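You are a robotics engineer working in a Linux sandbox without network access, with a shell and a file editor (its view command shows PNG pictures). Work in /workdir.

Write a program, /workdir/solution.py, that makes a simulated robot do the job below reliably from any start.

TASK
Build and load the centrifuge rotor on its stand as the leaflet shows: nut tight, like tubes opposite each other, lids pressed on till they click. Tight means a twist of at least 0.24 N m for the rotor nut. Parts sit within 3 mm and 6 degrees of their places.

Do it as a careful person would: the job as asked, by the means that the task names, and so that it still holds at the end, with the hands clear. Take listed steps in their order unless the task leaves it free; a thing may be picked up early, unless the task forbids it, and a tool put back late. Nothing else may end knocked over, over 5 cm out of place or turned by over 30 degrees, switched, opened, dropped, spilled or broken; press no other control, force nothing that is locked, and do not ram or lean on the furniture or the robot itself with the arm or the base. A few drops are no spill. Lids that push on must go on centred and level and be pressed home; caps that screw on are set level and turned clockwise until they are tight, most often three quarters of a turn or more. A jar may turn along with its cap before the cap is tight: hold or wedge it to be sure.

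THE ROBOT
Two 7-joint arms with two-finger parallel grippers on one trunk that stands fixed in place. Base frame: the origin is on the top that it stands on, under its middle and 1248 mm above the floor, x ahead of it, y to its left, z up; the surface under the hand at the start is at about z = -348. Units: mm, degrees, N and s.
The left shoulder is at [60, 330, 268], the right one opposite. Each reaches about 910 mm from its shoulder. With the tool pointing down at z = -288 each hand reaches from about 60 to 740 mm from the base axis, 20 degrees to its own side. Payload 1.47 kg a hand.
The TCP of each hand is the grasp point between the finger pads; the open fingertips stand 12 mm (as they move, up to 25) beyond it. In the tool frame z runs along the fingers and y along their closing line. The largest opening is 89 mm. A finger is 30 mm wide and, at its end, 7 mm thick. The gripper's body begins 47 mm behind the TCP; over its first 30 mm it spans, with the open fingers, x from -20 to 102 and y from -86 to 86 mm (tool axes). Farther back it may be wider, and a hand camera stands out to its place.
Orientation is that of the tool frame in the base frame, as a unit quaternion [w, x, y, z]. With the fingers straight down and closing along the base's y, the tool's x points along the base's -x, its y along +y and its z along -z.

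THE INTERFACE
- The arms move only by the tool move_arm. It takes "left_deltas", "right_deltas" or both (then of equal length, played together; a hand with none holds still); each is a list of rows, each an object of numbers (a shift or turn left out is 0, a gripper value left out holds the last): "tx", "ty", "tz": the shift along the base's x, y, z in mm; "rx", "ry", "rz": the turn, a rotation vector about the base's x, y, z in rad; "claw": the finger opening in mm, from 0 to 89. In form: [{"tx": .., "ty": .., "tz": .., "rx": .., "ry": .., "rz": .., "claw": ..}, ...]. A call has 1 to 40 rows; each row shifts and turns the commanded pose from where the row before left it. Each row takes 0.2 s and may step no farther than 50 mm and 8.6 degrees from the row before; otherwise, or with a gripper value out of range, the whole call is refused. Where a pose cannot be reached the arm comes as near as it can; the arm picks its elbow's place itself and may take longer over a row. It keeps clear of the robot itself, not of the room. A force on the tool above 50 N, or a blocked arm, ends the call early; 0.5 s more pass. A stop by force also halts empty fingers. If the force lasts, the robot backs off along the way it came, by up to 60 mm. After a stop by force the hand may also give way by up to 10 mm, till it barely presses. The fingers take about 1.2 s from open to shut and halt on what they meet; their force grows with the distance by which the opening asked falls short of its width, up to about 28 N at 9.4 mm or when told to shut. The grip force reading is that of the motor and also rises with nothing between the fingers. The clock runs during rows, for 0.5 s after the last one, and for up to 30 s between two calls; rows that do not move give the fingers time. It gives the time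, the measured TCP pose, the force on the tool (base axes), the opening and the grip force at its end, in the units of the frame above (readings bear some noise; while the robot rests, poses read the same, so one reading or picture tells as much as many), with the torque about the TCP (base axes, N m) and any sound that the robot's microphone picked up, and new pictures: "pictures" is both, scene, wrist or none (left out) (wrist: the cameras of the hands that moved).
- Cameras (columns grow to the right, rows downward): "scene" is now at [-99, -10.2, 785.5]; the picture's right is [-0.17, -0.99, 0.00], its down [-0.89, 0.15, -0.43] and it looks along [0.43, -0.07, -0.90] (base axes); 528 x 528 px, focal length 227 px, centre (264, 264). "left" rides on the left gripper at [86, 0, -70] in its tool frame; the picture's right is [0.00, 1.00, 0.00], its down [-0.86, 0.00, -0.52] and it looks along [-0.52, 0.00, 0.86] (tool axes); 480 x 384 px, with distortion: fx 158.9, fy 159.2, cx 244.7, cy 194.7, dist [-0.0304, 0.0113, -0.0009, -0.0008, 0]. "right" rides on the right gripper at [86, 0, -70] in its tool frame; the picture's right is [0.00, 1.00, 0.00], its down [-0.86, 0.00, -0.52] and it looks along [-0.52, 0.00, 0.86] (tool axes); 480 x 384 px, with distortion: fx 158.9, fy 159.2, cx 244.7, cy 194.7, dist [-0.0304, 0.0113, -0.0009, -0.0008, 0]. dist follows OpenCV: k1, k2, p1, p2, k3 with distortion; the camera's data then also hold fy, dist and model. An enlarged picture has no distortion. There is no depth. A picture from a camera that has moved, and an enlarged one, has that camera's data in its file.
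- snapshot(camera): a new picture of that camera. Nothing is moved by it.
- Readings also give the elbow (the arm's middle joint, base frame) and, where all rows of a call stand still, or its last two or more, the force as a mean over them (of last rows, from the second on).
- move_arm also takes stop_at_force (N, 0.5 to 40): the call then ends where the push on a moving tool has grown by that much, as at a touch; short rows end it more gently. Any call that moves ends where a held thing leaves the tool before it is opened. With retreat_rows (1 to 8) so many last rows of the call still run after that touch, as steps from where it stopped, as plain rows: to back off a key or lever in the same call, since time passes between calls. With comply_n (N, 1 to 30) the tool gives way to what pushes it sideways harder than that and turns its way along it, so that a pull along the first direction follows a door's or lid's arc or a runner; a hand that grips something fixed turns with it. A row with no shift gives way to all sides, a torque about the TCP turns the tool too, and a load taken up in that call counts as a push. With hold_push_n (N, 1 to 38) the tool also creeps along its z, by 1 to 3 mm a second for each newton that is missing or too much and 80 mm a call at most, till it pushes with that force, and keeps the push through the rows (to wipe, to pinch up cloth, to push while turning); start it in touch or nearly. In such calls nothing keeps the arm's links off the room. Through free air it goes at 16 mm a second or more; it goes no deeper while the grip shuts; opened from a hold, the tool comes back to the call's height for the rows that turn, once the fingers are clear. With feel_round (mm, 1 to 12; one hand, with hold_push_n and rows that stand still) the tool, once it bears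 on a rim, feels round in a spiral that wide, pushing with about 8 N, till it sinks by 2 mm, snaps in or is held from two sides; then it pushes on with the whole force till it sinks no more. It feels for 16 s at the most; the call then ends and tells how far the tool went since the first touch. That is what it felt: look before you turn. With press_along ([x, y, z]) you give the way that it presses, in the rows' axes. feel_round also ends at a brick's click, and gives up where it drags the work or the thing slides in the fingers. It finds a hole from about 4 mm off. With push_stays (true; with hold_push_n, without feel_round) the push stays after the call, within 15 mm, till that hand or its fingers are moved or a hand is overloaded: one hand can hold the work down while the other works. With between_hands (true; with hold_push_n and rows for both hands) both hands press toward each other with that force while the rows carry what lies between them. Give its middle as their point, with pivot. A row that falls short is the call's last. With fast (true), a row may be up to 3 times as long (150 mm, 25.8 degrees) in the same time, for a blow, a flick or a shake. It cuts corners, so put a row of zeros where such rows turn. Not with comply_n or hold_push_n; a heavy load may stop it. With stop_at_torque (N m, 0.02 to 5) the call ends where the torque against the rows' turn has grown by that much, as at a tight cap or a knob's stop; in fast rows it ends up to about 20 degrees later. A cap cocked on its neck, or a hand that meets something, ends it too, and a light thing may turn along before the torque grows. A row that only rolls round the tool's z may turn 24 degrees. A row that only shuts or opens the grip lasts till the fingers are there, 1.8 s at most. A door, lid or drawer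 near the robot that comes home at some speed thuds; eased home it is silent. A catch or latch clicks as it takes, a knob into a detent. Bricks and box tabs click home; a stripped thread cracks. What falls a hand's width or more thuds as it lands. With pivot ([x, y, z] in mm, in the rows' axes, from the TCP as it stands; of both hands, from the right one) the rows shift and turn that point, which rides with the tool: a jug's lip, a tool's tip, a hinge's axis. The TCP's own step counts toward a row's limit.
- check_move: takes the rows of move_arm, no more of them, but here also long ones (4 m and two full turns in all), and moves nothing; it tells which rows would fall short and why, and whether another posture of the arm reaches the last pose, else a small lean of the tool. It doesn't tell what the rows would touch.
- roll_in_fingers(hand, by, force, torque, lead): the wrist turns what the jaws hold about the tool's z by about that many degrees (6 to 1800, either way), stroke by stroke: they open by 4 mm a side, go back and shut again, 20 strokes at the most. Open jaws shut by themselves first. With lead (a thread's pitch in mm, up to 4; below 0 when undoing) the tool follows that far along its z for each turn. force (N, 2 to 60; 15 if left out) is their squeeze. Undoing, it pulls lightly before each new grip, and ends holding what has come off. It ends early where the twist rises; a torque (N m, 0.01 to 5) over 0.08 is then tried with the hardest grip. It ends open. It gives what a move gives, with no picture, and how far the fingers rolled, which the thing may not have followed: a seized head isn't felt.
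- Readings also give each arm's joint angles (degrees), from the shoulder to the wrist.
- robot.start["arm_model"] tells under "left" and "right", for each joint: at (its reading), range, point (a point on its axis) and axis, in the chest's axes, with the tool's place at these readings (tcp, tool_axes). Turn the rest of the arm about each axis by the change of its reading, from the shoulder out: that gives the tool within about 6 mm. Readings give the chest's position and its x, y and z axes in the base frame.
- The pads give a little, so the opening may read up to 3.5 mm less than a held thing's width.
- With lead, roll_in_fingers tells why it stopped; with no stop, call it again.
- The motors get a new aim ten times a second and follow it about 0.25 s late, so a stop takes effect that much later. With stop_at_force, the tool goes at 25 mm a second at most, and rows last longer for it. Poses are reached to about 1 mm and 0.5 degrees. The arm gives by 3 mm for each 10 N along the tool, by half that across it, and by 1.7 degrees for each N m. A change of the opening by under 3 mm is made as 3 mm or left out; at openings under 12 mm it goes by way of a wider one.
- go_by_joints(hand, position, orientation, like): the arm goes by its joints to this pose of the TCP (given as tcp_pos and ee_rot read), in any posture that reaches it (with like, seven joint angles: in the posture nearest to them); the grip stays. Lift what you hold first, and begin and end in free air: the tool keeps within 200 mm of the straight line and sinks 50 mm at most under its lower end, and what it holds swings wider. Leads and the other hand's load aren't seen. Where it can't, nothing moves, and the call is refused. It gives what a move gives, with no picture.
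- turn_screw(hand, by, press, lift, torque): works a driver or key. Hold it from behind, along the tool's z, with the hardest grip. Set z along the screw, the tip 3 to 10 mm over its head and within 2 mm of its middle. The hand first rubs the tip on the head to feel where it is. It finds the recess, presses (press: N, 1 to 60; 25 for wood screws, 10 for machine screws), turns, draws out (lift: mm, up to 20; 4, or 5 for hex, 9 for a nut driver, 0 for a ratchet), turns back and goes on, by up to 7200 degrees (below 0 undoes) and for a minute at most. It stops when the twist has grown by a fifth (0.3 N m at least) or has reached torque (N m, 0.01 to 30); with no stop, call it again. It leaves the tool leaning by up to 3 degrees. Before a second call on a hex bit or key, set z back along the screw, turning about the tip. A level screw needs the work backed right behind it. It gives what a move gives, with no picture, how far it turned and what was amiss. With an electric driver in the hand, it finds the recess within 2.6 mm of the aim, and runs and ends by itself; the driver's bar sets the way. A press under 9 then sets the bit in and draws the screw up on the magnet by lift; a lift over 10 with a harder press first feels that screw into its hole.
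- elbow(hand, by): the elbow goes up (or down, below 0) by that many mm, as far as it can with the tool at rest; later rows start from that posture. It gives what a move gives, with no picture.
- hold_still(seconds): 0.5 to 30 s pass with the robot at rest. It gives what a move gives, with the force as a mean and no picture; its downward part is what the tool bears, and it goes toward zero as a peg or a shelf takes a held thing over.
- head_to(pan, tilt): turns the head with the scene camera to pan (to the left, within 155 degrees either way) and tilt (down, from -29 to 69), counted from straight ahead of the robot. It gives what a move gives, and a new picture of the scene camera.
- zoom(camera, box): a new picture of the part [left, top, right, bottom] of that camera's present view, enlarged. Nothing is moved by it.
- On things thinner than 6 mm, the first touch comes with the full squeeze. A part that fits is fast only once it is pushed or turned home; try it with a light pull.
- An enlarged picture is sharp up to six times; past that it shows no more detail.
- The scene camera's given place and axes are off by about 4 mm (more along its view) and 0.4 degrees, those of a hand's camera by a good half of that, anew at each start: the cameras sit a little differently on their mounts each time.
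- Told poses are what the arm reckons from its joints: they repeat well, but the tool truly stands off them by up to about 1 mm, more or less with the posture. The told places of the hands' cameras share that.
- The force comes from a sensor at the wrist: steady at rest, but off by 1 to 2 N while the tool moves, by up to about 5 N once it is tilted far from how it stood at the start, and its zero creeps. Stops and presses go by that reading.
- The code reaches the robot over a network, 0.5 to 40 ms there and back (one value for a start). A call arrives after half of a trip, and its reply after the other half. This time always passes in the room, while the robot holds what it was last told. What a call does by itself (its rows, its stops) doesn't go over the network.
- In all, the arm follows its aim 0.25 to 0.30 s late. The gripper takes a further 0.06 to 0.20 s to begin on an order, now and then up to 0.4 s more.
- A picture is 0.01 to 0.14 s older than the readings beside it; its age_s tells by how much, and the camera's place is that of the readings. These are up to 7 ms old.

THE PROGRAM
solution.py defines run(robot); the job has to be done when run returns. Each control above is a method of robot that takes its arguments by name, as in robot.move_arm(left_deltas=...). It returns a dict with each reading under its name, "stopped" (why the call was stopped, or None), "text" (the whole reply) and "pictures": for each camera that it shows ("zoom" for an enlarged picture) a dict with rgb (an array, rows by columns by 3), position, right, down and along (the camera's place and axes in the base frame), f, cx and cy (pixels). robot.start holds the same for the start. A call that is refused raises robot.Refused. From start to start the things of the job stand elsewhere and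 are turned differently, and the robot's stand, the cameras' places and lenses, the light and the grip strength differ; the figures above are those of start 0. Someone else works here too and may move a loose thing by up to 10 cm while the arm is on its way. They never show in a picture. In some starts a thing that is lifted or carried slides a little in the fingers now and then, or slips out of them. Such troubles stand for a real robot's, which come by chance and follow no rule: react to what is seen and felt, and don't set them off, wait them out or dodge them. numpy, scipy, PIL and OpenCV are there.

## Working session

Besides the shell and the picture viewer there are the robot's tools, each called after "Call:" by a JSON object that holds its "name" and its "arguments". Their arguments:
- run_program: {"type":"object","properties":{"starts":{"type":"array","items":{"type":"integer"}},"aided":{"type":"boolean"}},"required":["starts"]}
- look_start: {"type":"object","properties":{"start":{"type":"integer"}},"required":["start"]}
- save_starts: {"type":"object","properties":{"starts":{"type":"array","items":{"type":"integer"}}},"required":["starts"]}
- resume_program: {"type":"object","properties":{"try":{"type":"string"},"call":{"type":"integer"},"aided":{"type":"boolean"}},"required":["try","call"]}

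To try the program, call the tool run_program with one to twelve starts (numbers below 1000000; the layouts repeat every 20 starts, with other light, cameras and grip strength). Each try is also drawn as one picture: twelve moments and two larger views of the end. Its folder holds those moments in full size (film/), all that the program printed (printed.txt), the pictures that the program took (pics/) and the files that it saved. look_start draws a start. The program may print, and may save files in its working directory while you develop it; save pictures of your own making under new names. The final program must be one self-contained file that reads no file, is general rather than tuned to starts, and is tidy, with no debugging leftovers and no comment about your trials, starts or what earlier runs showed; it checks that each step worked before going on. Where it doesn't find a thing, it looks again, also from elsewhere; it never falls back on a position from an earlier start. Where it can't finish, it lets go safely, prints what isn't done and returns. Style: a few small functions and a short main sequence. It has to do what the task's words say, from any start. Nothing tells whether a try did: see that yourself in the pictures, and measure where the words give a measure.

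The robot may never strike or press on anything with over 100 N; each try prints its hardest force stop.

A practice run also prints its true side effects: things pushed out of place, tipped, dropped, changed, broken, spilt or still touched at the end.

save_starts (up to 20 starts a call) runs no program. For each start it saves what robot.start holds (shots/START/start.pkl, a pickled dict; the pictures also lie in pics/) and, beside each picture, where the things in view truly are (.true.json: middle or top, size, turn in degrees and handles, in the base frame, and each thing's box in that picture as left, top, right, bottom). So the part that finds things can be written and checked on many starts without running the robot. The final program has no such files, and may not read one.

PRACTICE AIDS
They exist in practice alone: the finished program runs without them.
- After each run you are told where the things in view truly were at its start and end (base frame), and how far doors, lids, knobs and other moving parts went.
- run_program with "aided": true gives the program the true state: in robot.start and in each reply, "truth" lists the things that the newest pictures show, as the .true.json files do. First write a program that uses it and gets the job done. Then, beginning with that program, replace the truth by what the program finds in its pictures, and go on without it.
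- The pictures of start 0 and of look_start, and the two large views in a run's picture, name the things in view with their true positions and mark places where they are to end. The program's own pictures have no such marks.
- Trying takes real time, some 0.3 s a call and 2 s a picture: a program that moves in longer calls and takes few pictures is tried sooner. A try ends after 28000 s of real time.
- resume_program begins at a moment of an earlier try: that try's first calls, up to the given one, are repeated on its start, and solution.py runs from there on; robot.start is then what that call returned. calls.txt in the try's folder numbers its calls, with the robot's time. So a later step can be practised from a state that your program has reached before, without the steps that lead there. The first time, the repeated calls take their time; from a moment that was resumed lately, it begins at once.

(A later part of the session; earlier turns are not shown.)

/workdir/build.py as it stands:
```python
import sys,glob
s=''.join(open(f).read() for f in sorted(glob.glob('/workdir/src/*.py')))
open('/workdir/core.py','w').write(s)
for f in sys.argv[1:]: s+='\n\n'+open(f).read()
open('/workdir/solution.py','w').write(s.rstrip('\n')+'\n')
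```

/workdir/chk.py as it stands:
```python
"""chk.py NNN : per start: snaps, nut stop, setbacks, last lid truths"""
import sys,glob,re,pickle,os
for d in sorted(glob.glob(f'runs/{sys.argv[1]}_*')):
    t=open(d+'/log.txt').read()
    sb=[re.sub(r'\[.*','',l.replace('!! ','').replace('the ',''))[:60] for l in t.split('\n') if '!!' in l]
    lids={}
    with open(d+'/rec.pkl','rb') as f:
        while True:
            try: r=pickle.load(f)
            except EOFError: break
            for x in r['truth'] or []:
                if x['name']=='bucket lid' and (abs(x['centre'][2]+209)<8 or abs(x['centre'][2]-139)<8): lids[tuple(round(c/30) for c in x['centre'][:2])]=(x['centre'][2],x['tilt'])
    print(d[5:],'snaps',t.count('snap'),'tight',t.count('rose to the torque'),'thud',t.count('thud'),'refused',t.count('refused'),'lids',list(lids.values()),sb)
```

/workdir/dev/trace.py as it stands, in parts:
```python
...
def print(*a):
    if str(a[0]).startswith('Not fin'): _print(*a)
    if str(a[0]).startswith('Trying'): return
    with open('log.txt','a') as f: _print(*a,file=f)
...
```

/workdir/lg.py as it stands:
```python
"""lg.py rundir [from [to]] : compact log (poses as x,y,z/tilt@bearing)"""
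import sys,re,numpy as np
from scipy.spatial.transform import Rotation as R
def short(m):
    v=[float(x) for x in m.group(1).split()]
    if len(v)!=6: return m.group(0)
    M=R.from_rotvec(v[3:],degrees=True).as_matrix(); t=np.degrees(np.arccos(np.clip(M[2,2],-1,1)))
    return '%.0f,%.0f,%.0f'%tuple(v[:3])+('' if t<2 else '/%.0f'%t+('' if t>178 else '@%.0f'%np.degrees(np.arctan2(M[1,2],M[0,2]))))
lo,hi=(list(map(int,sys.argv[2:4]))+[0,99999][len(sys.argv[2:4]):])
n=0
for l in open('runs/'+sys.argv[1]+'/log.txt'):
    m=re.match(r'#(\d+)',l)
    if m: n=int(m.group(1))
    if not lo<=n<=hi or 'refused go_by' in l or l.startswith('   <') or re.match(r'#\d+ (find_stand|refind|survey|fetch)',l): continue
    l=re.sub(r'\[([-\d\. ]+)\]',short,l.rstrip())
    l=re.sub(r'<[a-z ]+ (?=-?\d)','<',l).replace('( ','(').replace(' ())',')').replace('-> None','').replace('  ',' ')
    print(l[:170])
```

Call:
{"name": "run_program", "arguments": {"starts": [201,203,204,206,209,211,214,215,216,217,218,219], "aided": true}}

```text
start 201: the program ran to its end; ended at 1578 s after 1003 calls; force stops 0; side effects: none; picture: runs/032_start201/film.png
truly, at the start (base frame, mm): rotor stand middle [186.0, -1.0, 64.0], turned -83.0 degrees; rotor yoke middle [257.0, 210.0, 14.0], turned -90.0 degrees; wide bore adapter middle [237.0, -336.0, 48.0], turned -176.0 degrees; wide culture tube middle [217.0, -487.0, 58.0], turned 121.0 degrees; rotor bucket middle [111.0, 225.0, 44.0], turned -119.0 degrees; slim bore adapter middle [122.0, -228.0, 48.0], turned 61.0 degrees; slim culture tube middle [274.0, -405.0, 65.0], turned -90.0 degrees; rotor bucket middle [370.0, 366.0, 44.0], turned 170.0 degrees; wide bore adapter middle [366.0, -328.0, 48.0], turned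 27.0 degrees; wide culture tube middle [297.0, -492.0, 58.0], turned 29.0 degrees; rotor bucket middle [247.0, 407.0, 44.0], turned 5.0 degrees; slim bore adapter middle [457.0, -285.0, 48.0], turned -53.0 degrees; slim culture tube middle [386.0, -405.0, 65.0], turned -90.0 degrees; rotor nut middle [348.0, 480.0, 10.0], turned -111.0 degrees; bucket lid middle [138.0, -148.0, 27.0], turned -75.0 degrees; bucket lid middle [208.0, -243.0, 27.0], turned 111.0 degrees
truly, at the end (base frame, mm): rotor stand middle [186.0, -1.0, 64.0], turned -83.0 degrees; rotor yoke middle [186.0, -1.0, 98.0], turned -84.0 degrees; rotor bucket middle [194.0, -72.0, 74.0], turned 96.0 degrees; wide bore adapter middle [194.0, -72.0, 82.0], turned -111.0 degrees; wide culture tube middle [193.0, -72.0, 97.0], turned 171.0 degrees; rotor bucket middle [177.0, 70.0, 74.0], turned -84.0 degrees; slim bore adapter middle [257.0, 7.0, 82.0], turned 66.0 degrees; slim culture tube middle [114.0, -10.0, 99.0], turned -115.0 degrees; rotor bucket middle [258.0, 7.0, 74.0], turned -174.0 degrees; wide bore adapter middle [177.0, 70.0, 82.0], turned 152.0 degrees; wide culture tube middle [177.0, 69.0, 96.0], turned -144.0 degrees; rotor bucket middle [114.0, -9.0, 74.0], turned 6.0 degrees; slim bore adapter middle [113.0, -9.0, 82.0], turned 112.0 degrees; slim culture tube middle [257.0, 6.0, 98.0], turned 5.0 degrees; rotor nut middle [186.0, -1.0, 122.0], turned 110.0 degrees; bucket lid middle [194.0, -72.0, 139.0], turned -9.0 degrees
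calls 1003 real 2531 cpu 244

start 203: the program ran to its end; ended at 1255 s after 809 calls; force stops 0; side effects: none; picture: runs/032_start203/film.png
truly, at the start (base frame, mm): rotor stand middle [393.0, -50.0, -284.0], turned 90.0 degrees; rotor yoke middle [526.0, -256.0, -334.0], turned -12.0 degrees; rotor bucket middle [382.0, -408.0, -304.0], turned -178.0 degrees; wide bore adapter middle [590.0, 341.0, -300.0], turned 99.0 degrees; wide culture tube middle [290.0, 282.0, -290.0], turned 145.0 degrees; slim culture tube middle [376.0, 355.0, -283.0], turned 90.0 degrees; rotor bucket middle [461.0, -549.0, -304.0], turned 111.0 degrees; wide bore adapter middle [295.0, 199.0, -300.0], turned 71.0 degrees; wide culture tube middle [405.0, 77.0, -290.0], turned 59.0 degrees; rotor bucket middle [245.0, -410.0, -304.0], turned 80.0 degrees; slim bore adapter middle [574.0, 430.0, -300.0], turned 65.0 degrees; slim culture tube middle [264.0, 355.0, -283.0], turned 90.0 degrees; rotor nut middle [632.0, -400.0, -338.0], turned -53.0 degrees; bucket lid middle [570.0, 86.0, -321.0], turned -93.0 degrees; bucket lid middle [386.0, 174.0, -321.0], turned -43.0 degrees; bucket lid middle [585.0, 226.0, -321.0], turned -74.0 degrees
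truly, at the end (base frame, mm): rotor stand middle [393.0, -50.0, -284.0], turned 90.0 degrees; rotor yoke middle [393.0, -50.0, -250.0], turned 0.0 degrees; rotor bucket middle [393.0, 21.0, -274.0], turned -90.0 degrees; wide bore adapter middle [321.0, -53.0, -266.0], turned 21.0 degrees; wide culture tube middle [465.0, -52.0, -251.0], turned 160.0 degrees; rotor bucket middle [321.0, -53.0, -274.0], turned -180.0 degrees; slim bore adapter middle [394.0, -123.0, -266.0], turned -1.0 degrees; slim culture tube middle [393.0, 21.0, -250.0], turned 45.0 degrees; rotor bucket middle [393.0, -123.0, -274.0], turned 90.0 degrees; wide bore adapter middle [465.0, -52.0, -266.0], turned 86.0 degrees; wide culture tube middle [321.0, -53.0, -252.0], turned 59.0 degrees; rotor bucket middle [465.0, -51.0, -274.0], turned 180.0 degrees; slim bore adapter middle [393.0, 21.0, -266.0], turned 5.0 degrees; slim culture tube middle [394.0, -123.0, -249.0], turned 166.0 degrees; rotor nut middle [393.0, -50.0, -226.0], turned -3.0 degrees; bucket lid middle [393.0, 21.0, -209.0], turned -108.0 degrees
calls 804 real 2037 cpu 152

start 204: the program ran to its end; ended at 1259 s after 735 calls; force stops 0; side effects: sr adapter0 on the floor; picture: runs/032_start204/film.png
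truly, at the start (base frame, mm): rotor stand middle [381.0, 48.0, -284.0], turned 89.0 degrees; rotor yoke middle [388.0, -161.0, -334.0], turned 90.0 degrees; rotor bucket middle [558.0, -171.0, -304.0], turned -95.0 degrees; wide bore adapter middle [418.0, 542.0, -300.0], turned -20.0 degrees; wide culture tube middle [532.0, 285.0, -290.0], turned 177.0 degrees; rotor bucket middle [569.0, -361.0, -304.0], turned 177.0 degrees; slim bore adapter middle [530.0, 435.0, -300.0], turned 8.0 degrees; slim culture tube middle [376.0, 452.0, -283.0], turned 96.0 degrees; wide bore adapter middle [436.0, 209.0, -300.0], turned -3.0 degrees; wide culture tube middle [329.0, 343.0, -290.0], turned 121.0 degrees; rotor bucket middle [334.0, -416.0, -304.0], turned -170.0 degrees; slim bore adapter middle [201.0, 542.0, -300.0], turned 23.0 degrees; slim culture tube middle [264.0, 439.0, -283.0], turned 96.0 degrees; rotor nut middle [354.0, -289.0, -338.0], turned 130.0 degrees; bucket lid middle [322.0, 212.0, -321.0], turned -53.0 degrees; bucket lid middle [562.0, -40.0, -321.0], turned 27.0 degrees
truly, at the end (base frame, mm): rotor stand middle [381.0, 48.0, -284.0], turned 89.0 degrees; rotor yoke middle [381.0, 48.0, -250.0], turned 178.0 degrees; rotor bucket middle [309.0, 50.0, -274.0], turned -2.0 degrees; wide bore adapter middle [423.0, 1227.0, -1200.0], turned 101.0 degrees; wide culture tube middle [532.0, 285.0, -290.0], turned 177.0 degrees; rotor bucket middle [453.0, 47.0, -274.0], turned 179.0 degrees; slim bore adapter middle [309.0, 49.0, -266.0], turned -38.0 degrees; slim culture tube middle [377.0, 450.0, -283.0], turned 96.0 degrees; rotor bucket middle [383.0, 120.0, -274.0], turned 88.0 degrees; wide bore adapter middle [378.0, -24.0, -266.0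], turned -2.0 degrees; wide culture tube middle [329.0, 343.0, -290.0], turned 121.0 degrees; rotor bucket middle [379.0, -23.0, -274.0], turned -92.0 degrees; slim bore adapter middle [453.0, 46.0, -266.0], turned -33.0 degrees; slim culture tube middle [265.0, 438.0, -283.0], turned 96.0 degrees; rotor nut middle [381.0, 48.0, -226.0], turned 144.0 degrees; bucket lid middle [322.0, 212.0, -321.0], turned -53.0 degrees
Not finished: no wide adapter is to be seen. Still to be put on the rotor: wide adapter, slim tube, slim tube, wide tube, wide tube, lid, lid, lid, lid.
calls 733 real 2029 cpu 242

start 206: the program ran to its end; ended at 1762 s after 1091 calls; force stops 0; side effects: none; picture: runs/032_start206/film.png
truly, at the start (base frame, mm): rotor stand middle [514.0, 63.0, -284.0], turned 91.0 degrees; rotor yoke middle [382.0, -134.0, -334.0], turned 92.0 degrees; rotor bucket middle [607.0, -95.0, -304.0], turned 83.0 degrees; wide culture tube middle [480.0, 358.0, -290.0], turned 138.0 degrees; rotor bucket middle [388.0, -384.0, -304.0], turned 163.0 degrees; slim bore adapter middle [633.0, 408.0, -300.0], turned -170.0 degrees; slim culture tube middle [376.0, 455.0, -283.0], turned 90.0 degrees; rotor bucket middle [521.0, -309.0, -304.0], turned 119.0 degrees; wide bore adapter middle [244.0, 382.0, -300.0], turned -71.0 degrees; wide culture tube middle [507.0, 465.0, -290.0], turned 127.0 degrees; slim bore adapter middle [360.0, 162.0, -300.0], turned 48.0 degrees; slim culture tube middle [264.0, 455.0, -283.0], turned 90.0 degrees; rotor nut middle [553.0, -410.0, -338.0], turned -136.0 degrees; bucket lid middle [460.0, 266.0, -321.0], turned 165.0 degrees; bucket lid middle [669.0, 177.0, -321.0], turned -14.0 degrees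; bucket lid middle [357.0, 249.0, -321.0], turned 103.0 degrees
truly, at the end (base frame, mm): rotor stand middle [514.0, 63.0, -284.0], turned 91.0 degrees; rotor yoke middle [514.0, 63.0, -250.0], turned 91.0 degrees; rotor bucket middle [442.0, 62.0, -274.0], turned -179.0 degrees; wide bore adapter middle [516.0, -9.0, -266.0], turned -13.0 degrees; wide culture tube middle [515.0, 135.0, -252.0], turned 108.0 degrees; rotor bucket middle [515.0, 135.0, -274.0], turned 91.0 degrees; slim bore adapter middle [442.0, 63.0, -266.0], turned 146.0 degrees; slim culture tube middle [585.0, 64.0, -250.0], turned 28.0 degrees; rotor bucket middle [586.0, 64.0, -274.0], turned -179.0 degrees; wide bore adapter middle [516.0, 135.0, -266.0], turned -176.0 degrees; wide culture tube middle [516.0, -9.0, -252.0], turned 70.0 degrees; rotor bucket middle [516.0, -8.0, -274.0], turned 91.0 degrees; slim bore adapter middle [585.0, 64.0, -266.0], turned 39.0 degrees; slim culture tube middle [442.0, 63.0, -250.0], turned -29.0 degrees; rotor nut middle [514.0, 63.0, -226.0], turned -94.0 degrees; bucket lid middle [586.0, 64.0, -209.0], turned 136.0 degrees
calls 1090 real 2801 cpu 337

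start 209: the program ran to its end; ended at 1165 s after 761 calls; force stops 0; side effects: none; picture: runs/032_start209/film.png
truly, at the start (base frame, mm): rotor stand middle [392.0, -54.0, -284.0], turned 92.0 degrees; rotor yoke middle [635.0, -190.0, -334.0], turned -74.0 degrees; rotor bucket middle [207.0, -312.0, -304.0], turned -75.0 degrees; wide bore adapter middle [365.0, 118.0, -300.0], turned 97.0 degrees; wide culture tube middle [394.0, 445.0, -290.0], turned 30.0 degrees; rotor bucket middle [365.0, -409.0, -304.0], turned -161.0 degrees; slim bore adapter middle [225.0, 427.0, -300.0], turned -170.0 degrees; slim culture tube middle [368.0, 351.0, -283.0], turned 85.0 degrees; wide bore adapter middle [434.0, 225.0, -300.0], turned -20.0 degrees; wide culture tube middle [312.0, 355.0, -285.0], turned 85.0 degrees; rotor bucket middle [449.0, -361.0, -304.0], turned 21.0 degrees; slim bore adapter middle [201.0, 253.0, -300.0], turned 137.0 degrees; slim culture tube middle [257.0, 360.0, -283.0], turned 85.0 degrees; bucket lid middle [437.0, 95.0, -321.0], turned 93.0 degrees; bucket lid middle [629.0, 248.0, -321.0], turned 170.0 degrees; bucket lid middle [565.0, 25.0, -321.0], turned -153.0 degrees
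truly, at the end (base frame, mm): rotor stand middle [392.0, -54.0, -284.0], turned 91.0 degrees; rotor yoke middle [392.0, -54.0, -250.0], turned -89.0 degrees; rotor bucket middle [393.0, -126.0, -274.0], turned -89.0 degrees; wide bore adapter middle [392.0, 17.0, -266.0], turned 98.0 degrees; wide culture tube middle [392.0, 17.0, -252.0], turned -29.0 degrees; rotor bucket middle [319.0, -55.0, -274.0], turned 0.0 degrees; slim bore adapter middle [463.0, -53.0, -266.0], turned 160.0 degrees; slim culture tube middle [463.0, -53.0, -249.0], turned 41.0 degrees; rotor bucket middle [392.0, 17.0, -274.0], turned -89.0 degrees; wide bore adapter middle [393.0, -126.0, -266.0], turned -65.0 degrees; wide culture tube middle [393.0, -125.0, -251.0], turned 27.0 degrees; rotor bucket middle [463.0, -53.0, -274.0], turned 1.0 degrees; slim bore adapter middle [319.0, -56.0, -266.0], turned 77.0 degrees; slim culture tube middle [319.0, -56.0, -250.0], turned 26.0 degrees; rotor nut middle [392.0, -54.0, -226.0], turned 85.0 degrees; bucket lid middle [392.0, 17.0, -209.0], turned 109.0 degrees
calls 759 real 2000 cpu 129

start 211: the program ran to its end; ended at 1449 s after 928 calls; force stops 0; side effects: none; picture: runs/032_start211/film.png
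truly, at the start (base frame, mm): rotor stand middle [389.0, -61.0, -284.0], turned 87.0 degrees; rotor yoke middle [391.0, -270.0, -334.0], turned 98.0 degrees; rotor bucket middle [598.0, -268.0, -304.0], turned -58.0 degrees; wide bore adapter middle [641.0, 367.0, -300.0], turned -117.0 degrees; wide culture tube middle [362.0, 428.0, -290.0], turned -133.0 degrees; rotor bucket middle [412.0, -433.0, -304.0], turned 120.0 degrees; slim bore adapter middle [438.0, 175.0, -300.0], turned -153.0 degrees; slim culture tube middle [376.0, 355.0, -283.0], turned 90.0 degrees; rotor bucket middle [248.0, -440.0, -304.0], turned 96.0 degrees; wide bore adapter middle [278.0, 431.0, -300.0], turned 143.0 degrees; wide culture tube middle [336.0, 123.0, -290.0], turned 177.0 degrees; rotor bucket middle [203.0, -332.0, -304.0], turned 76.0 degrees; slim bore adapter middle [575.0, 292.0, -300.0], turned -47.0 degrees; slim culture tube middle [264.0, 355.0, -283.0], turned 90.0 degrees; rotor nut middle [555.0, -515.0, -338.0], turned 155.0 degrees; bucket lid middle [552.0, -52.0, -321.0], turned -148.0 degrees
truly, at the end (base frame, mm): rotor stand middle [389.0, -61.0, -284.0], turned 87.0 degrees; rotor yoke middle [389.0, -62.0, -250.0], turned 87.0 degrees; rotor bucket middle [386.0, -133.0, -274.0], turned -93.0 degrees; wide bore adapter middle [318.0, -58.0, -266.0], turned -180.0 degrees; wide culture tube middle [462.0, -65.0, -252.0], turned 165.0 degrees; rotor bucket middle [393.0, 10.0, -274.0], turned -93.0 degrees; slim bore adapter middle [392.0, 10.0, -266.0], turned -170.0 degrees; slim culture tube middle [392.0, 10.0, -250.0], turned 43.0 degrees; rotor bucket middle [317.0, -58.0, -274.0], turned 177.0 degrees; wide bore adapter middle [462.0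, -66.0, -266.0], turned 5.0 degrees; wide culture tube middle [318.0, -59.0, -252.0], turned 144.0 degrees; rotor bucket middle [461.0, -66.0, -274.0], turned -3.0 degrees; slim bore adapter middle [386.0, -133.0, -266.0], turned -108.0 degrees; slim culture tube middle [386.0, -133.0, -250.0], turned -63.0 degrees; rotor nut middle [389.0, -61.0, -226.0], turned -151.0 degrees; bucket lid middle [317.0, -58.0, -209.0], turned -165.0 degrees
calls 926 real 2392 cpu 227

start 214: the program ran to its end; ended at 1253 s after 819 calls; force stops 0; side effects: none; picture: runs/032_start214/film.png
truly, at the start (base frame, mm): rotor stand middle [387.0, 43.0, -284.0], turned 89.0 degrees; rotor yoke middle [393.0, -160.0, -334.0], turned 90.0 degrees; rotor bucket middle [238.0, -436.0, -304.0], turned -61.0 degrees; wide bore adapter middle [519.0, 31.0, -300.0], turned -56.0 degrees; wide culture tube middle [257.0, 545.0, -290.0], turned 157.0 degrees; rotor bucket middle [526.0, -340.0, -304.0], turned 30.0 degrees; slim bore adapter middle [447.0, 312.0, -300.0], turned -96.0 degrees; slim culture tube middle [376.0, 455.0, -283.0], turned 90.0 degrees; rotor bucket middle [628.0, -213.0, -304.0], turned -58.0 degrees; wide bore adapter middle [261.0, 313.0, -300.0], turned -73.0 degrees; wide culture tube middle [636.0, 257.0, -290.0], turned 164.0 degrees; rotor bucket middle [338.0, -333.0, -304.0], turned 17.0 degrees; slim bore adapter middle [189.0, 333.0, -300.0], turned 36.0 degrees; slim culture tube middle [264.0, 455.0, -283.0], turned 90.0 degrees; rotor nut middle [539.0, -105.0, -338.0], turned -119.0 degrees; bucket lid middle [539.0, 122.0, -321.0], turned 137.0 degrees
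truly, at the end (base frame, mm): rotor stand middle [369.0, 68.0, -284.0], turned 84.0 degrees; rotor yoke middle [369.0, 69.0, -250.0], turned 83.0 degrees; rotor bucket middle [361.0, -3.0, -274.0], turned 83.0 degrees; wide bore adapter middle [379.0, 139.0, -266.0], turned -46.0 degrees; wide culture tube middle [360.0, -3.0, -252.0], turned 18.0 degrees; rotor bucket middle [440.0, 58.0, -274.0], turned 173.0 degrees; slim bore adapter middle [440.0, 58.0, -266.0], turned -134.0 degrees; slim culture tube middle [440.0, 59.0, -250.0], turned 38.0 degrees; rotor bucket middle [298.0, 77.0, -274.0], turned -6.0 degrees; wide bore adapter middle [360.0, -3.0, -266.0], turned -108.0 degrees; wide culture tube middle [379.0, 140.0, -252.0], turned 142.0 degrees; rotor bucket middle [378.0, 140.0, -274.0], turned 83.0 degrees; slim bore adapter middle [298.0, 77.0, -266.0], turned 30.0 degrees; slim culture tube middle [298.0, 77.0, -250.0], turned -66.0 degrees; rotor nut middle [369.0, 68.0, -226.0], turned -112.0 degrees; bucket lid middle [440.0, 58.0, -210.0], turned 114.0 degrees
calls 819 real 2006 cpu 155

start 215: the program ran to its end; ended at 1555 s after 909 calls; force stops 0; side effects: sr adapter3 on the floor; picture: runs/032_start215/film.png
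truly, at the start (base frame, mm): rotor stand middle [382.0, 31.0, -284.0], turned 94.0 degrees; rotor yoke middle [384.0, -174.0, -334.0], turned 178.0 degrees; rotor bucket middle [603.0, -339.0, -304.0], turned 115.0 degrees; wide bore adapter middle [366.0, 218.0, -300.0], turned 124.0 degrees; wide culture tube middle [433.0, 175.0, -290.0], turned -144.0 degrees; rotor bucket middle [669.0, -128.0, -304.0], turned 74.0 degrees; slim bore adapter middle [621.0, 442.0, -300.0], turned -177.0 degrees; slim culture tube middle [367.0, 444.0, -283.0], turned 93.0 degrees; rotor bucket middle [248.0, -366.0, -304.0], turned 16.0 degrees; wide culture tube middle [638.0, 347.0, -290.0], turned -56.0 degrees; rotor bucket middle [303.0, -477.0, -304.0], turned -145.0 degrees; slim bore adapter middle [549.0, 451.0, -300.0], turned 26.0 degrees; rotor nut middle [441.0, -412.0, -338.0], turned 150.0 degrees; bucket lid middle [373.0, 323.0, -321.0], turned -41.0 degrees; bucket lid middle [540.0, 168.0, -321.0], turned -30.0 degrees; bucket lid middle [224.0, 327.0, -321.0], turned 143.0 degrees
truly, at the end (base frame, mm): rotor stand middle [382.0, 31.0, -284.0], turned 94.0 degrees; rotor yoke middle [382.0, 31.0, -250.0], turned -176.0 degrees; rotor bucket middle [454.0, 35.0, -274.0], turned -176.0 degrees; wide bore adapter middle [366.0, 218.0, -300.0], turned 124.0 degrees; wide culture tube middle [433.0, 175.0, -290.0], turned -144.0 degrees; rotor bucket middle [377.0, 102.0, -274.0], turned 94.0 degrees; slim bore adapter middle [454.0, 35.0, -266.0], turned 95.0 degrees; slim culture tube middle [367.0, 444.0, -283.0], turned 93.0 degrees; rotor bucket middle [311.0, 27.0, -274.0], turned 4.0 degrees; wide culture tube middle [638.0, 347.0, -290.0],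 turned -56.0 degrees; rotor bucket middle [387.0, -41.0, -274.0], turned 94.0 degrees; slim bore adapter middle [586.0, 734.0, -1228.0], turned 154.0 degrees; slim culture tube middle [255.0, 439.0, -283.0], turned 93.0 degrees; rotor nut middle [382.0, 31.0, -226.0], turned -132.0 degrees; bucket lid middle [373.0, 323.0, -321.0], turned -41.0 degrees; bucket lid middle [540.0, 168.0, -321.0], turned -30.0 degrees
Not finished: no slim adapter is to be seen. Still to be put on the rotor: slim adapter, wide adapter, wide adapter, slim tube, slim tube, wide tube, wide tube, lid, lid, lid, lid.
calls 909 real 2351 cpu 372

start 216: the program ran to its end; ended at 1189 s after 757 calls; force stops 0; side effects: none; picture: runs/032_start216/film.png
truly, at the start (base frame, mm): rotor stand middle [384.0, 34.0, -284.0], turned 88.0 degrees; rotor yoke middle [377.0, -177.0, -334.0], turned 89.0 degrees; rotor bucket middle [450.0, -427.0, -304.0], turned -28.0 degrees; wide bore adapter middle [407.0, 206.0, -300.0], turned 19.0 degrees; wide culture tube middle [543.0, 517.0, -290.0], turned -1.0 degrees; rotor bucket middle [360.0, -333.0, -304.0], turned -173.0 degrees; slim bore adapter middle [553.0, 137.0, -300.0], turned -107.0 degrees; slim culture tube middle [364.0, 452.0, -283.0], turned 66.0 degrees; rotor bucket middle [225.0, -455.0, -304.0], turned -88.0 degrees; wide bore adapter middle [195.0, 339.0, -300.0], turned -95.0 degrees; wide culture tube middle [567.0, 437.0, -290.0], turned -123.0 degrees; rotor bucket middle [205.0, -253.0, -304.0], turned -54.0 degrees; slim bore adapter middle [280.0, 315.0, -300.0], turned 97.0 degrees; slim culture tube middle [261.0, 498.0, -283.0], turned 66.0 degrees; rotor nut middle [556.0, -291.0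, -338.0], turned -1.0 degrees; bucket lid middle [654.0, 260.0, -321.0], turned -15.0 degrees
truly, at the end (base frame, mm): rotor stand middle [384.0, 34.0, -284.0], turned 88.0 degrees; rotor yoke middle [384.0, 34.0, -250.0], turned 178.0 degrees; rotor bucket middle [387.0, 105.0, -274.0], turned 88.0 degrees; wide bore adapter middle [313.0, 37.0, -266.0], turned 0.0 degrees; wide culture tube middle [455.0, 33.0, -251.0], turned -64.0 degrees; rotor bucket middle [382.0, -38.0, -274.0], turned -92.0 degrees; slim bore adapter middle [387.0, 105.0, -266.0], turned -108.0 degrees; slim culture tube middle [387.0, 106.0, -250.0], turned 4.0 degrees; rotor bucket middle [312.0, 37.0, -274.0], turned -2.0 degrees; wide bore adapter middle [455.0, 33.0, -266.0], turned -66.0 degrees; wide culture tube middle [312.0, 37.0, -252.0], turned 176.0 degrees; rotor bucket middle [456.0, 32.0, -274.0], turned -2.0 degrees; slim bore adapter middle [381.0, -38.0, -266.0], turned 125.0 degrees; slim culture tube middle [381.0, -38.0, -250.0], turned -72.0 degrees; rotor nut middle [384.0, 34.0, -226.0], turned 20.0 degrees; bucket lid middle [456.0, 32.0, -209.0], turned -47.0 degrees
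calls 755 real 1920 cpu 123

start 217: the program ran to its end; ended at 1151 s after 739 calls; force stops 0; side effects: none; picture: runs/032_start217/film.png
truly, at the start (base frame, mm): rotor stand middle [388.0, -34.0, -284.0], turned 86.0 degrees; rotor yoke middle [553.0, -537.0, -334.0], turned -111.0 degrees; rotor bucket middle [585.0, -282.0, -304.0], turned -110.0 degrees; wide bore adapter middle [546.0, -10.0, -300.0], turned -150.0 degrees; wide culture tube middle [566.0, 419.0, -290.0], turned 149.0 degrees; rotor bucket middle [284.0, -574.0, -304.0], turned -169.0 degrees; slim bore adapter middle [467.0, 254.0, -300.0], turned 79.0 degrees; slim culture tube middle [376.0, 347.0, -283.0], turned 89.0 degrees; rotor bucket middle [343.0, -209.0, -304.0], turned 173.0 degrees; wide bore adapter middle [649.0, 257.0, -300.0], turned -97.0 degrees; wide culture tube middle [494.0, 177.0, -290.0], turned -67.0 degrees; rotor bucket middle [464.0, -240.0, -304.0], turned 121.0 degrees; slim bore adapter middle [317.0, 274.0, -300.0], turned -88.0 degrees; slim culture tube middle [264.0, 348.0, -283.0], turned 89.0 degrees; rotor nut middle [364.0, -347.0, -338.0], turned 140.0 degrees; bucket lid middle [406.0, 100.0, -321.0], turned 86.0 degrees
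truly, at the end (base frame, mm): rotor stand middle [388.0, -34.0, -284.0], turned 86.0 degrees; rotor yoke middle [388.0, -34.0, -250.0], turned -3.0 degrees; rotor bucket middle [385.0, -106.0, -274.0], turned -93.0 degrees; wide bore adapter middle [460.0, -39.0, -266.0], turned -153.0 degrees; wide culture tube middle [316.0, -29.0, -252.0], turned 101.0 degrees; rotor bucket middle [316.0, -28.0, -274.0], turned -3.0 degrees; slim bore adapter middle [385.0, -106.0, -266.0], turned 29.0 degrees; slim culture tube middle [385.0, -105.0, -250.0], turned 26.0 degrees; rotor bucket middle [460.0, -39.0, -274.0], turned 177.0 degrees; wide bore adapter middle [317.0, -29.0, -266.0], turned -147.0 degrees; wide culture tube middle [460.0, -39.0, -251.0], turned -71.0 degrees; rotor bucket middle [391.0, 38.0, -274.0], turned 87.0 degrees; slim bore adapter middle [391.0, 37.0, -266.0], turned -123.0 degrees; slim culture tube middle [390.0, 37.0, -250.0], turned 146.0 degrees; rotor nut middle [388.0, -34.0, -226.0], turned 163.0 degrees; bucket lid middle [316.0, -28.0, -210.0], turned 39.0 degrees
calls 738 real 1902 cpu 128

start 218: the program ran to its end; ended at 1247 s after 794 calls; force stops 0; side effects: none; picture: runs/032_start218/film.png
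truly, at the start (base frame, mm): rotor stand middle [377.0, 59.0, -284.0], turned 175.0 degrees; rotor yoke middle [452.0, -177.0, -334.0], turned -110.0 degrees; rotor bucket middle [563.0, -335.0, -304.0], turned 103.0 degrees; wide bore adapter middle [556.0, 497.0, -300.0], turned -101.0 degrees; wide culture tube middle [325.0, 220.0, -290.0], turned 148.0 degrees; rotor bucket middle [255.0, -209.0, -304.0], turned -93.0 degrees; slim bore adapter middle [380.0, 305.0, -300.0], turned -86.0 degrees; slim culture tube middle [378.0, 424.0, -283.0], turned 81.0 degrees; rotor bucket middle [296.0, -323.0, -304.0], turned -7.0 degrees; wide bore adapter middle [385.0, 508.0, -300.0], turned -83.0 degrees; wide culture tube middle [315.0, 535.0, -290.0], turned 83.0 degrees; rotor bucket middle [189.0, -425.0, -304.0], turned 167.0 degrees; slim bore adapter middle [450.0, 345.0, -300.0], turned 64.0 degrees; slim culture tube middle [268.0, 442.0, -283.0], turned 81.0 degrees; rotor nut middle [475.0, -376.0, -338.0], turned 138.0 degrees; bucket lid middle [617.0, 202.0, -321.0], turned -168.0 degrees
truly, at the end (base frame, mm): rotor stand middle [377.0, 59.0, -284.0], turned 175.0 degrees; rotor yoke middle [377.0, 59.0, -250.0], turned -94.0 degrees; rotor bucket middle [305.0, 64.0, -274.0], turned 176.0 degrees; wide bore adapter middle [382.0, 131.0, -266.0], turned -169.0 degrees; wide culture tube middle [372.0, -14.0, -252.0], turned 127.0 degrees; rotor bucket middle [371.0, -13.0, -274.0], turned -94.0 degrees; slim bore adapter middle [449.0, 55.0, -266.0], turned -107.0 degrees; slim culture tube middle [305.0, 64.0, -250.0], turned 13.0 degrees; rotor bucket middle [449.0, 54.0, -274.0], turned -4.0 degrees; wide bore adapter middle [371.0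, -14.0, -266.0], turned 152.0 degrees; wide culture tube middle [382.0, 131.0, -252.0], turned 17.0 degrees; rotor bucket middle [381.0, 131.0, -274.0], turned -94.0 degrees; slim bore adapter middle [304.0, 64.0, -266.0], turned -1.0 degrees; slim culture tube middle [449.0, 55.0, -250.0], turned -46.0 degrees; rotor nut middle [377.0, 59.0, -226.0], turned 176.0 degrees; bucket lid middle [371.0, -13.0, -209.0], turned 158.0 degrees
calls 794 real 2050 cpu 156

start 219: the program ran to its end; ended at 1366 s after 859 calls; force stops 0; side effects: none; picture: runs/032_start219/film.png
truly, at the start (base frame, mm): rotor stand middle [520.0, 108.0, -284.0], turned -4.0 degrees; rotor yoke middle [601.0, -125.0, -334.0], turned 85.0 degrees; rotor bucket middle [406.0, -89.0, -304.0], turned -98.0 degrees; wide bore adapter middle [492.0, 379.0, -300.0], turned 6.0 degrees; wide culture tube middle [498.0, 243.0, -290.0], turned -110.0 degrees; rotor bucket middle [395.0, -181.0, -304.0], turned -61.0 degrees; slim bore adapter middle [672.0, 246.0, -300.0], turned -111.0 degrees; slim culture tube middle [430.0, 505.0, -283.0], turned 99.0 degrees; rotor bucket middle [458.0, -378.0, -304.0], turned 159.0 degrees; wide bore adapter middle [263.0, 392.0, -300.0], turned -71.0 degrees; wide culture tube middle [515.0, 589.0, -290.0], turned -48.0 degrees; rotor bucket middle [631.0, -347.0, -304.0], turned 71.0 degrees; slim bore adapter middle [561.0, 380.0, -300.0], turned -159.0 degrees; slim culture tube middle [320.0, 488.0, -283.0], turned 99.0 degrees; rotor nut middle [301.0, -214.0, -338.0], turned -160.0 degrees; bucket lid middle [511.0, 312.0, -321.0], turned 179.0 degrees
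truly, at the end (base frame, mm): rotor stand middle [520.0, 108.0, -284.0], turned -4.0 degrees; rotor yoke middle [520.0, 108.0, -250.0], turned 86.0 degrees; rotor bucket middle [592.0, 102.0, -274.0], turned -4.0 degrees; wide bore adapter middle [514.0, 37.0, -266.0], turned -29.0 degrees; wide culture tube middle [526.0, 180.0, -252.0], turned -99.0 degrees; rotor bucket middle [448.0, 114.0, -274.0], turned -4.0 degrees; slim bore adapter middle [592.0, 102.0, -266.0], turned -131.0 degrees; slim culture tube middle [447.0, 114.0, -249.0], turned 48.0 degrees; rotor bucket middle [527.0, 180.0, -274.0], turned -94.0 degrees; wide bore adapter middle [527.0, 179.0, -266.0], turned 180.0 degrees; wide culture tube middle [514.0, 37.0, -252.0], turned -113.0 degrees; rotor bucket middle [515.0, 37.0, -274.0], turned 86.0 degrees; slim bore adapter middle [448.0, 114.0, -266.0], turned 167.0 degrees; slim culture tube middle [591.0, 102.0, -250.0], turned -11.0 degrees; rotor nut middle [520.0, 108.0, -226.0], turned -116.0 degrees; bucket lid middle [448.0, 114.0, -209.0], turned 160.0 degrees
calls 858 real 2238 cpu 200
```

```bash
cd /workdir && python3 build.py && cp final_v1.py solution.py; python3 chk.py 032 | cut -c1-420; for s in 204 215; do echo == $s; python3 lg.py 032_start$s | grep -n -B6 -A6 "slipped\|thud" | grep -v "suspects" | cut -c1-170 | head -60; done
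```

```text
032_start201 snaps 4 tight 1 thud 1 refused 0 lids [(139.0, 0)] ['#459 bucket slipped out of fingers']
032_start203 snaps 4 tight 1 thud 0 refused 5 lids [(-209.0, 0), (-209.0, 0), (-209.0, 0)] ['#142 yoke is not where it was', '#358 bucket is turned']
032_start204 snaps 0 tight 1 thud 2 refused 2 lids [] ['#254 bucket is turned', '#270 bucket slipped out of fingers', '#446 slim adapter slipped out of fingers', '#618 wide adapter slipped out of fingers']
032_start206 snaps 4 tight 1 thud 1 refused 1 lids [(-209.0, 0), (-210.0, 0), (-210.0, 0)] ['#511 bucket slipped out of fingers']
032_start209 snaps 4 tight 1 thud 0 refused 2 lids [(-209.0, 0), (-209.0, 0)] []
032_start211 snaps 4 tight 1 thud 1 refused 2 lids [(-209.0, 0)] ['#343 bucket slipped out of fingers']
032_start214 snaps 4 tight 1 thud 0 refused 0 lids [(-210.0, 0)] ["#45 left hand camera doesn't see stand well", '#189 yoke slipped out of fingers']
032_start215 snaps 0 tight 1 thud 2 refused 0 lids [] ['#230 bucket slipped out of fingers', '#264 bucket slipped out of fingers', '#545 slim adapter slipped out of fingers']
032_start216 snaps 4 tight 1 thud 0 refused 2 lids [] []
032_start217 snaps 4 tight 1 thud 0 refused 1 lids [] []
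032_start218 snaps 4 tight 1 thud 0 refused 0 lids [(-209.0, 0)] []
032_start219 snaps 4 tight 1 thud 1 refused 1 lids [(-209.0, 0)] ['#294 bucket is turned', '#310 bucket slipped out of fingers', '#344 bucket slipped out of fingers']
== 204
25-#240 lower_into_seat (right [bucket] 308,49,-319) -> short 0.6
26-#244 measure (right [bucket] (4 4 6)) -> <308,49,-319 r0.65> nominal 308,49,-319
27-== step 3 bucket at call 244
28-#254 !! the bucket is turned
29-#268 approach (right <333,-418,-349 r0.67> 0,0,97/180) -> <333,-417,-349 r0.69>
30-#270  move_arm: stopped in row 7 (right hand): the held thing left the tool; the commanded pose is now the measured one
31:#270 !! the bucket slipped out of the fingers
33-#291 examine (<334,-418,-348 r0.68>) (<332,-417,-350 r0.72>)
34-#304 approach (right <568,-362,-349 r0.66> 0,0,97/180) -> <568,-362,-349 r0.69>
35-#313 look_at_held (right) <-0,1,96/180 r0.67>
36-#314 measure (right [yoke] (5 5 0.70)) -> <379,47,-265 r0.58> nominal 380,47,-264
37-#318 lower_into_seat (right [bucket] 451,45,-319) -> short 0.7
--
54-#420 measure (left [bucket] (5 5 0.70)) -> <309,50,-318 r0.69> nominal 309,50,-319
55-#424 lower_into_seat (left [slim adapter] 309,50,-314) -> short 0.8
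56-#428 measure (left [slim adapter] (4 4 6)) -> <309,50,-313 r0.78> nominal 309,50,-314
57-== step 7 slim adapter at call 428
58-#444 approach (left <199,541,-348 r0.60> 0,0,112/170@-150) -> <201,541,-347 r0.64>
59-#446  move_arm: stopped in row 8 (left hand): the held thing left the tool; the commanded pose is now the measured one
60:#446 !! the slim adapter slipped out of the fingers
62-#470 examine (<229,483,-328/90@-120 r0.73>) (<226,484,-328/90@-118 r0.52>)
63-#486 approach (left <226,484,-328/90@-118 r0.52> -12,-0,68/90@0) -> <230,488,-327/91@-119 r0.21>
64-#499 look_at_held (left) <-68,-0,14/93@-0 r0.77>
65-#503 put_down (left 362,-249,-328/90@60 ) 
66-#517 approach (left <362,-249,-328/90@60 r1.00> -12,-0,71/105@0) -> <361,-249,-328/90@60 r0.64>
--
77-#593 measure (right [bucket] (5 5 0.70)) -> <377,-24,-319 r0.66> nominal 377,-24,-319
78-#597 lower_into_seat (right [wide adapter] 377,-24,-315) -> short 0.8
79-#601 measure (right [wide adapter] (4 4 6)) -> <377,-24,-315 r0.84> nominal 377,-24,-315
80-== step 9 wide adapter at call 601
81-#616 approach (left <417,541,-349 r0.62> 0,0,110/180) -> <418,542,-348 r0.63>
82-#618  move_arm: stopped in row 8 (left hand): the held thing left the tool; the commanded pose is now the measured one
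83:#618 !! the wide adapter slipped out of the fingers
84:#621  go_by_joints: heard: thud, thud
86-#636 examine (<382,120,-302 r0.00>) ()
== 215
18-#211  roll_in_fingers: fingers rolled: 144.0 | strokes: 3 | stopped: the twist at the wrist rose to the torque asked for
19-#213 tighten ([nut]) 
20-#215 measure (right [nut] (4 4 6)) -> <381,28,-235 r0.57> nominal 382,29,-236
21-== step 2 bucket at call 215
22-#228 approach (right <668,-130,-348 r0.48> 0,0,97/180) -> <668,-130,-348 r0.60>
23-#230  move_arm: stopped in row 7 (right hand): the held thing left the tool; the commanded pose is now the measured one
24:#230 !! the bucket slipped out of the fingers
26-#249 examine (<670,-132,-348 r0.53>) (<669,-131,-349 r0.61>)
27-#262 approach (right <301,-479,-348 r0.59> 0,0,97/180) -> <302,-478,-349 r0.57>
28-#264  move_arm: stopped in row 8 (right hand): the held thing left the tool; the commanded pose is now the measured one
29:#264 !! the bucket slipped out of the fingers
31-#287 examine (<260,-628,-324/90@70 r0.27>) (<292,-534,-325/90@-110 r0.65>)
32-#300 approach (right <602,-340,-348 r0.54> 0,0,97/180) -> <602,-341,-348 r0.57>
33-#308 look_at_held (right) <0,-0,98/180 r0.58>
34-#309 measure (right [yoke] (5 5 0.70)) -> <382,29,-264 r0.53> nominal 382,29,-264
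35-#313 lower_into_seat (right [bucket] 453,34,-318) -> short -0.0
--
68-#530 examine (<546,459,-252/180 r0.43>) (<549,451,-348 r0.73>)
69-#542 approach (left <549,451,-348 r0.73> 0,0,110/180) -> <548,450,-348 r0.65>
70:#545  go_by_joints: heard: thud | stopped (left hand): the held thing left the tool; the commanded pose is now the measured one
71:#545 !! the slim adapter slipped out of the fingers
72:#547  go_by_joints: heard: thud
74-#561 examine (<454,34,-302 r0.00>) ()
```

```bash
cd /workdir && export OMP_NUM_THREADS=1 OPENBLAS_NUM_THREADS=1; cat > t_slips.py <<'EOF'
import glob,re,numpy as np,pickle,sys
for d in sorted(glob.glob('runs/01[4-8]_*')+glob.glob('runs/02[479]_*')+glob.glob('runs/03*_*')):
    try: t=open(d+'/log.txt').read(); L=open(d+'/state.txt').read().split('\n')
    except Exception: continue
    S={int(l.split()[0]):l for l in L if l}
    for m in re.finditer(r'#(\d+) +(\w+):.*\((left|right) hand\): the held thing left.*\n#\d+ !! the ([a-z ]+) slipped',t):
        n=int(m[1]); k=0 if m[3]=='left' else 2
        def st(i):
            v=re.findall(r'\[(.*?)\]',S[i]); w=re.findall(r'\] ([-\d.]+) ([-\d.]+) \[',S[i])
            return (float(S[i].split('[')[0].split()[-1]),np.array(v[k].split(','),float),w[k//2],S[i].split()[1],S[i].split()[2]) if len(v)==4 else None
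        g=n
        while not (st(g) and st(g)[4]=='fetch' and st(g-1) and st(g-1)[4]=='approach') and g>n-40: g-=1
        a,b=st(g),st(n)
        if a: print(d[5:],n,m[4],m[2],'calls after grip',n-g,'dt %.1f'%(b[0]-a[0]),'moved',(b[1]-a[1]).round(),'grip',a[2],'then',b[2])
EOF
python3 t_slips.py; sed -n '616,622p' runs/032_start204/state.txt | cut -c1-120;  sed -n '542,548p' runs/032_start215/state.txt | cut -c1-120
```

```text
017_start5 711 slim adapter move_arm calls after grip 1 dt 1.3 moved [ 0. -0. 42.] grip ('39.2', '27.1') then ('16.4', '1.6')
017_start5 762 slim adapter move_arm calls after grip 1 dt 1.1 moved [ 1.  0. 34.] grip ('40.0', '27.9') then ('2.8', '1.4')
017_start5 851 slim adapter go_by_joints calls after grip 2 dt 4.5 moved [ -1.   0. 135.] grip ('39.6', '27.0') then ('6.8', '1.4')
018_start1 335 bucket move_arm calls after grip 1 dt 2.2 moved [ 0. -0. 70.] grip ('48.0', '27.2') then ('26.4', '1.4')
018_start10 457 wide adapter move_arm calls after grip 1 dt 2.4 moved [-1.  0. 71.] grip ('40.0', '26.3') then ('25.0', '0.9')
018_start13 454 wide adapter move_arm calls after grip 1 dt 2.0 moved [ 0. -0. 66.] grip ('38.8', '27.3') then ('14.0', '1.2')
018_start15 261 bucket move_arm calls after grip 1 dt 1.3 moved [-1.  0. 42.] grip ('48.0', '28.5') then ('31.7', '0.9')
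018_start15 482 wide adapter move_arm calls after grip 1 dt 1.6 moved [ 1. -0. 56.] grip ('40.0', '26.9') then ('16.3', '1.9')
018_start17 587 wide tube go_by_joints calls after grip 4 dt 5.7 moved [ -74. -256.  184.] grip ('33.1', '28.3') then ('0.0', '18.8')
018_start17 678 wide tube move_arm calls after grip 1 dt 2.2 moved [ 0.  0. 70.] grip ('32.8', '28.3') then ('0.0', '8.6')
018_start5 291 bucket go_by_joints calls after grip 2 dt 3.5 moved [  0.  -0. 132.] grip ('47.2', '27.7') then ('16.4', '1.3')
018_start5 829 bucket go_by_joints calls after grip 7 dt 11.7 moved [  4. -11. 278.] grip ('48.0', '27.0') then ('15.6', '1.5')
018_start5 999 bucket move_arm calls after grip 14 dt 18.1 moved [23. 51. 80.] grip ('48.0', '27.1') then ('26.4', '1.4')
024_start1 982 wide tube move_arm calls after grip 1 dt 1.4 moved [-0.  0. 48.] grip ('33.3', '27.6') then ('0.0', '11.2')
024_start1 1013 wide tube move_arm calls after grip 1 dt 1.3 moved [ 0.  0. 35.] grip ('33.3', '28.0') then ('0.0', '12.1')
024_start12 326 bucket go_by_joints calls after grip 4 dt 5.9 moved [ -1. 155. 213.] grip ('48.0', '27.6') then ('19.2', '1.3')
024_start12 752 wide tube move_arm calls after grip 1 dt 1.4 moved [-0.  0. 48.] grip ('33.1', '28.2') then ('0.0', '7.9')
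024_start14 558 wide tube move_arm calls after grip 1 dt 2.0 moved [-0.  0. 63.] grip ('33.3', '27.4') then ('0.0', '18.3')
027_start103 363 bucket go_by_joints calls after grip 3 dt 4.5 moved [  9.  -0. 138.] grip ('47.5', '27.3') then ('15.5', '1.9')
027_start110 361 slim adapter go_by_joints calls after grip 2 dt 3.6 moved [ -1.   1. 138.] grip ('38.9', '26.7') then ('1.9', '2.0')
029_start124 274 bucket go_by_joints calls after grip 3 dt 4.6 moved [ -1.   0. 214.] grip ('48.1', '27.3') then ('17.0', '1.8')
029_start127 385 slim adapter move_arm calls after grip 1 dt 2.4 moved [ 0. -0. 70.] grip ('39.6', '27.9') then ('22.8', '1.1')
032_start201 459 bucket go_by_joints calls after grip 5 dt 7.0 moved [ 122. -233.  211.] grip ('48.0', '27.1') then ('22.8', '1.6')
032_start204 270 bucket move_arm calls after grip 1 dt 1.9 moved [-0.  0. 59.] grip ('48.0', '26.8') then ('10.2', '1.3')
032_start204 446 slim adapter move_arm calls after grip 1 dt 2.0 moved [ 0. -0. 64.] grip ('39.7', '27.1') then ('12.5', '1.5')
032_start204 618 wide adapter move_arm calls after grip 1 dt 2.4 moved [-0. -0. 70.] grip ('39.7', '27.7') then ('7.0', '1.1')
032_start206 511 bucket go_by_joints calls after grip 5 dt 8.0 moved [240.  50. 235.] grip ('47.6', '27.3') then ('11.2', '1.7')
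032_start211 343 bucket go_by_joints calls after grip 9 dt 12.9 moved [266.  96. 207.] grip ('47.7', '26.3') then ('18.9', '0.8')
032_start214 189 yoke move_arm calls after grip 1 dt 1.6 moved [ 0. -1. 43.] grip ('72.0', '27.9') then ('10.8', '1.3')
032_start215 230 bucket move_arm calls after grip 1 dt 1.8 moved [-0. -0. 55.] grip ('47.9', '27.0') then ('12.3', '1.3')
032_start215 264 bucket move_arm calls after grip 1 dt 1.9 moved [ 1. -0. 68.] grip ('47.9', '27.8') then ('30.8', '1.5')
032_start215 545 slim adapter go_by_joints calls after grip 2 dt 3.7 moved [ -1.  -0. 138.] grip ('39.5', '27.9') then ('0.0', '13.0')
032_start219 310 bucket move_arm calls after grip 1 dt 2.2 moved [ 0. -0. 70.] grip ('47.9', '27.3') then ('26.0', '1.5')
032_start219 344 bucket go_by_joints calls after grip 2 dt 3.6 moved [ -1.   0. 138.] grip ('47.9', '27.2') then ('10.4', '1.7')
616 move_arm approach 1044.5 [417.0, 541.9, -237.7] 54.4 0.1 [0.5, -0.4, 1.2] [382.8, -501.5, 31.8] 89.0 0.1 [0.2, 0.9, 
617 move_arm fetch 1046.1 [417.0, 541.8, -237.5] 39.7 27.7 [0.2, -1.1, 1.2] [382.9, -501.5, 31.8] 89.0 0.1 [0.4, 1.0, 0.
618 move_arm fetch 1048.5 [416.7, 541.6, -167.3] 7.0 1.1 [0.4, -0.7, 1.2] [382.9, -501.5, 31.8] 89.0 0.1 [0.0, 0.9, 0.3]
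619 go_by_joints  1049.5 [416.7, 541.6, -102.8] 0.0 19.4 [0.6, -0.8, 0.8] [382.9, -501.5, 31.8] 89.0 0.0 [0.2, 1.0, -0.1
620 go_by_joints  1050.5 [416.3, 541.7, -37.9] 0.0 19.0 [0.4, -0.8, 1.1] [382.8, -501.5, 31.8] 89.0 0.1 [0.2, 1.0, 0.2]
621 go_by_joints  1051.8 [376.8, 540.8, -30.6] 0.0 19.1 [0.3, 0.1, 0.4] [382.9, -501.4, 31.7] 89.0 0.1 [0.3, 0.8, 0.2]
622 move_arm  1052.5 [377.3, 542.2, -31.4] 0.0 19.1 [0.5, -0.1, 0.5] [382.8, -501.5, 31.8] 89.0 0.2 [0.1, 0.7, 0.2]
542 move_arm approach 975.7 [549.4, 450.6, -237.4] 56.0 0.1 [0.1, -0.2, -0.4] [381.1, -500.6, 32.0] 88.8 0.0 [-0.9, -0.5
543 move_arm fetch 977.2 [549.3, 450.6, -237.4] 39.5 27.9 [0.5, -0.1, -0.3] [381.1, -500.6, 32.0] 88.8 0.1 [-0.8, -0.4, 
544 move_arm fetch 979.4 [549.0, 450.2, -167.4] 39.5 27.6 [0.3, -0.1, -1.6] [381.1, -500.6, 32.0] 88.8 0.0 [-0.9, -0.6, 
545 go_by_joints  980.9 [548.6, 450.4, -99.1] 0.0 13.0 [0.3, 0.0, -0.7] [381.1, -500.6, 32.0] 88.8 0.0 [-0.7, -0.5, -0.4
546 go_by_joints  981.8 [547.8, 450.5, -37.9] 0.0 22.7 [0.4, -0.1, -0.5] [381.1, -500.6, 32.0] 88.8 0.0 [-0.8, -0.5, -0.
547 go_by_joints  983.1 [509.1, 450.2, -30.3] 0.0 22.5 [0.6, 0.1, -0.6] [381.1, -500.6, 32.0] 88.8 0.0 [-0.9, -0.5, -0.3
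548 move_arm  983.9 [508.7, 450.4, -30.6] 0.0 21.7 [0.6, 0.3, -0.6] [381.1, -500.6, 32.0] 88.8 0.1 [-0.8, -0.6, -0.4]
```

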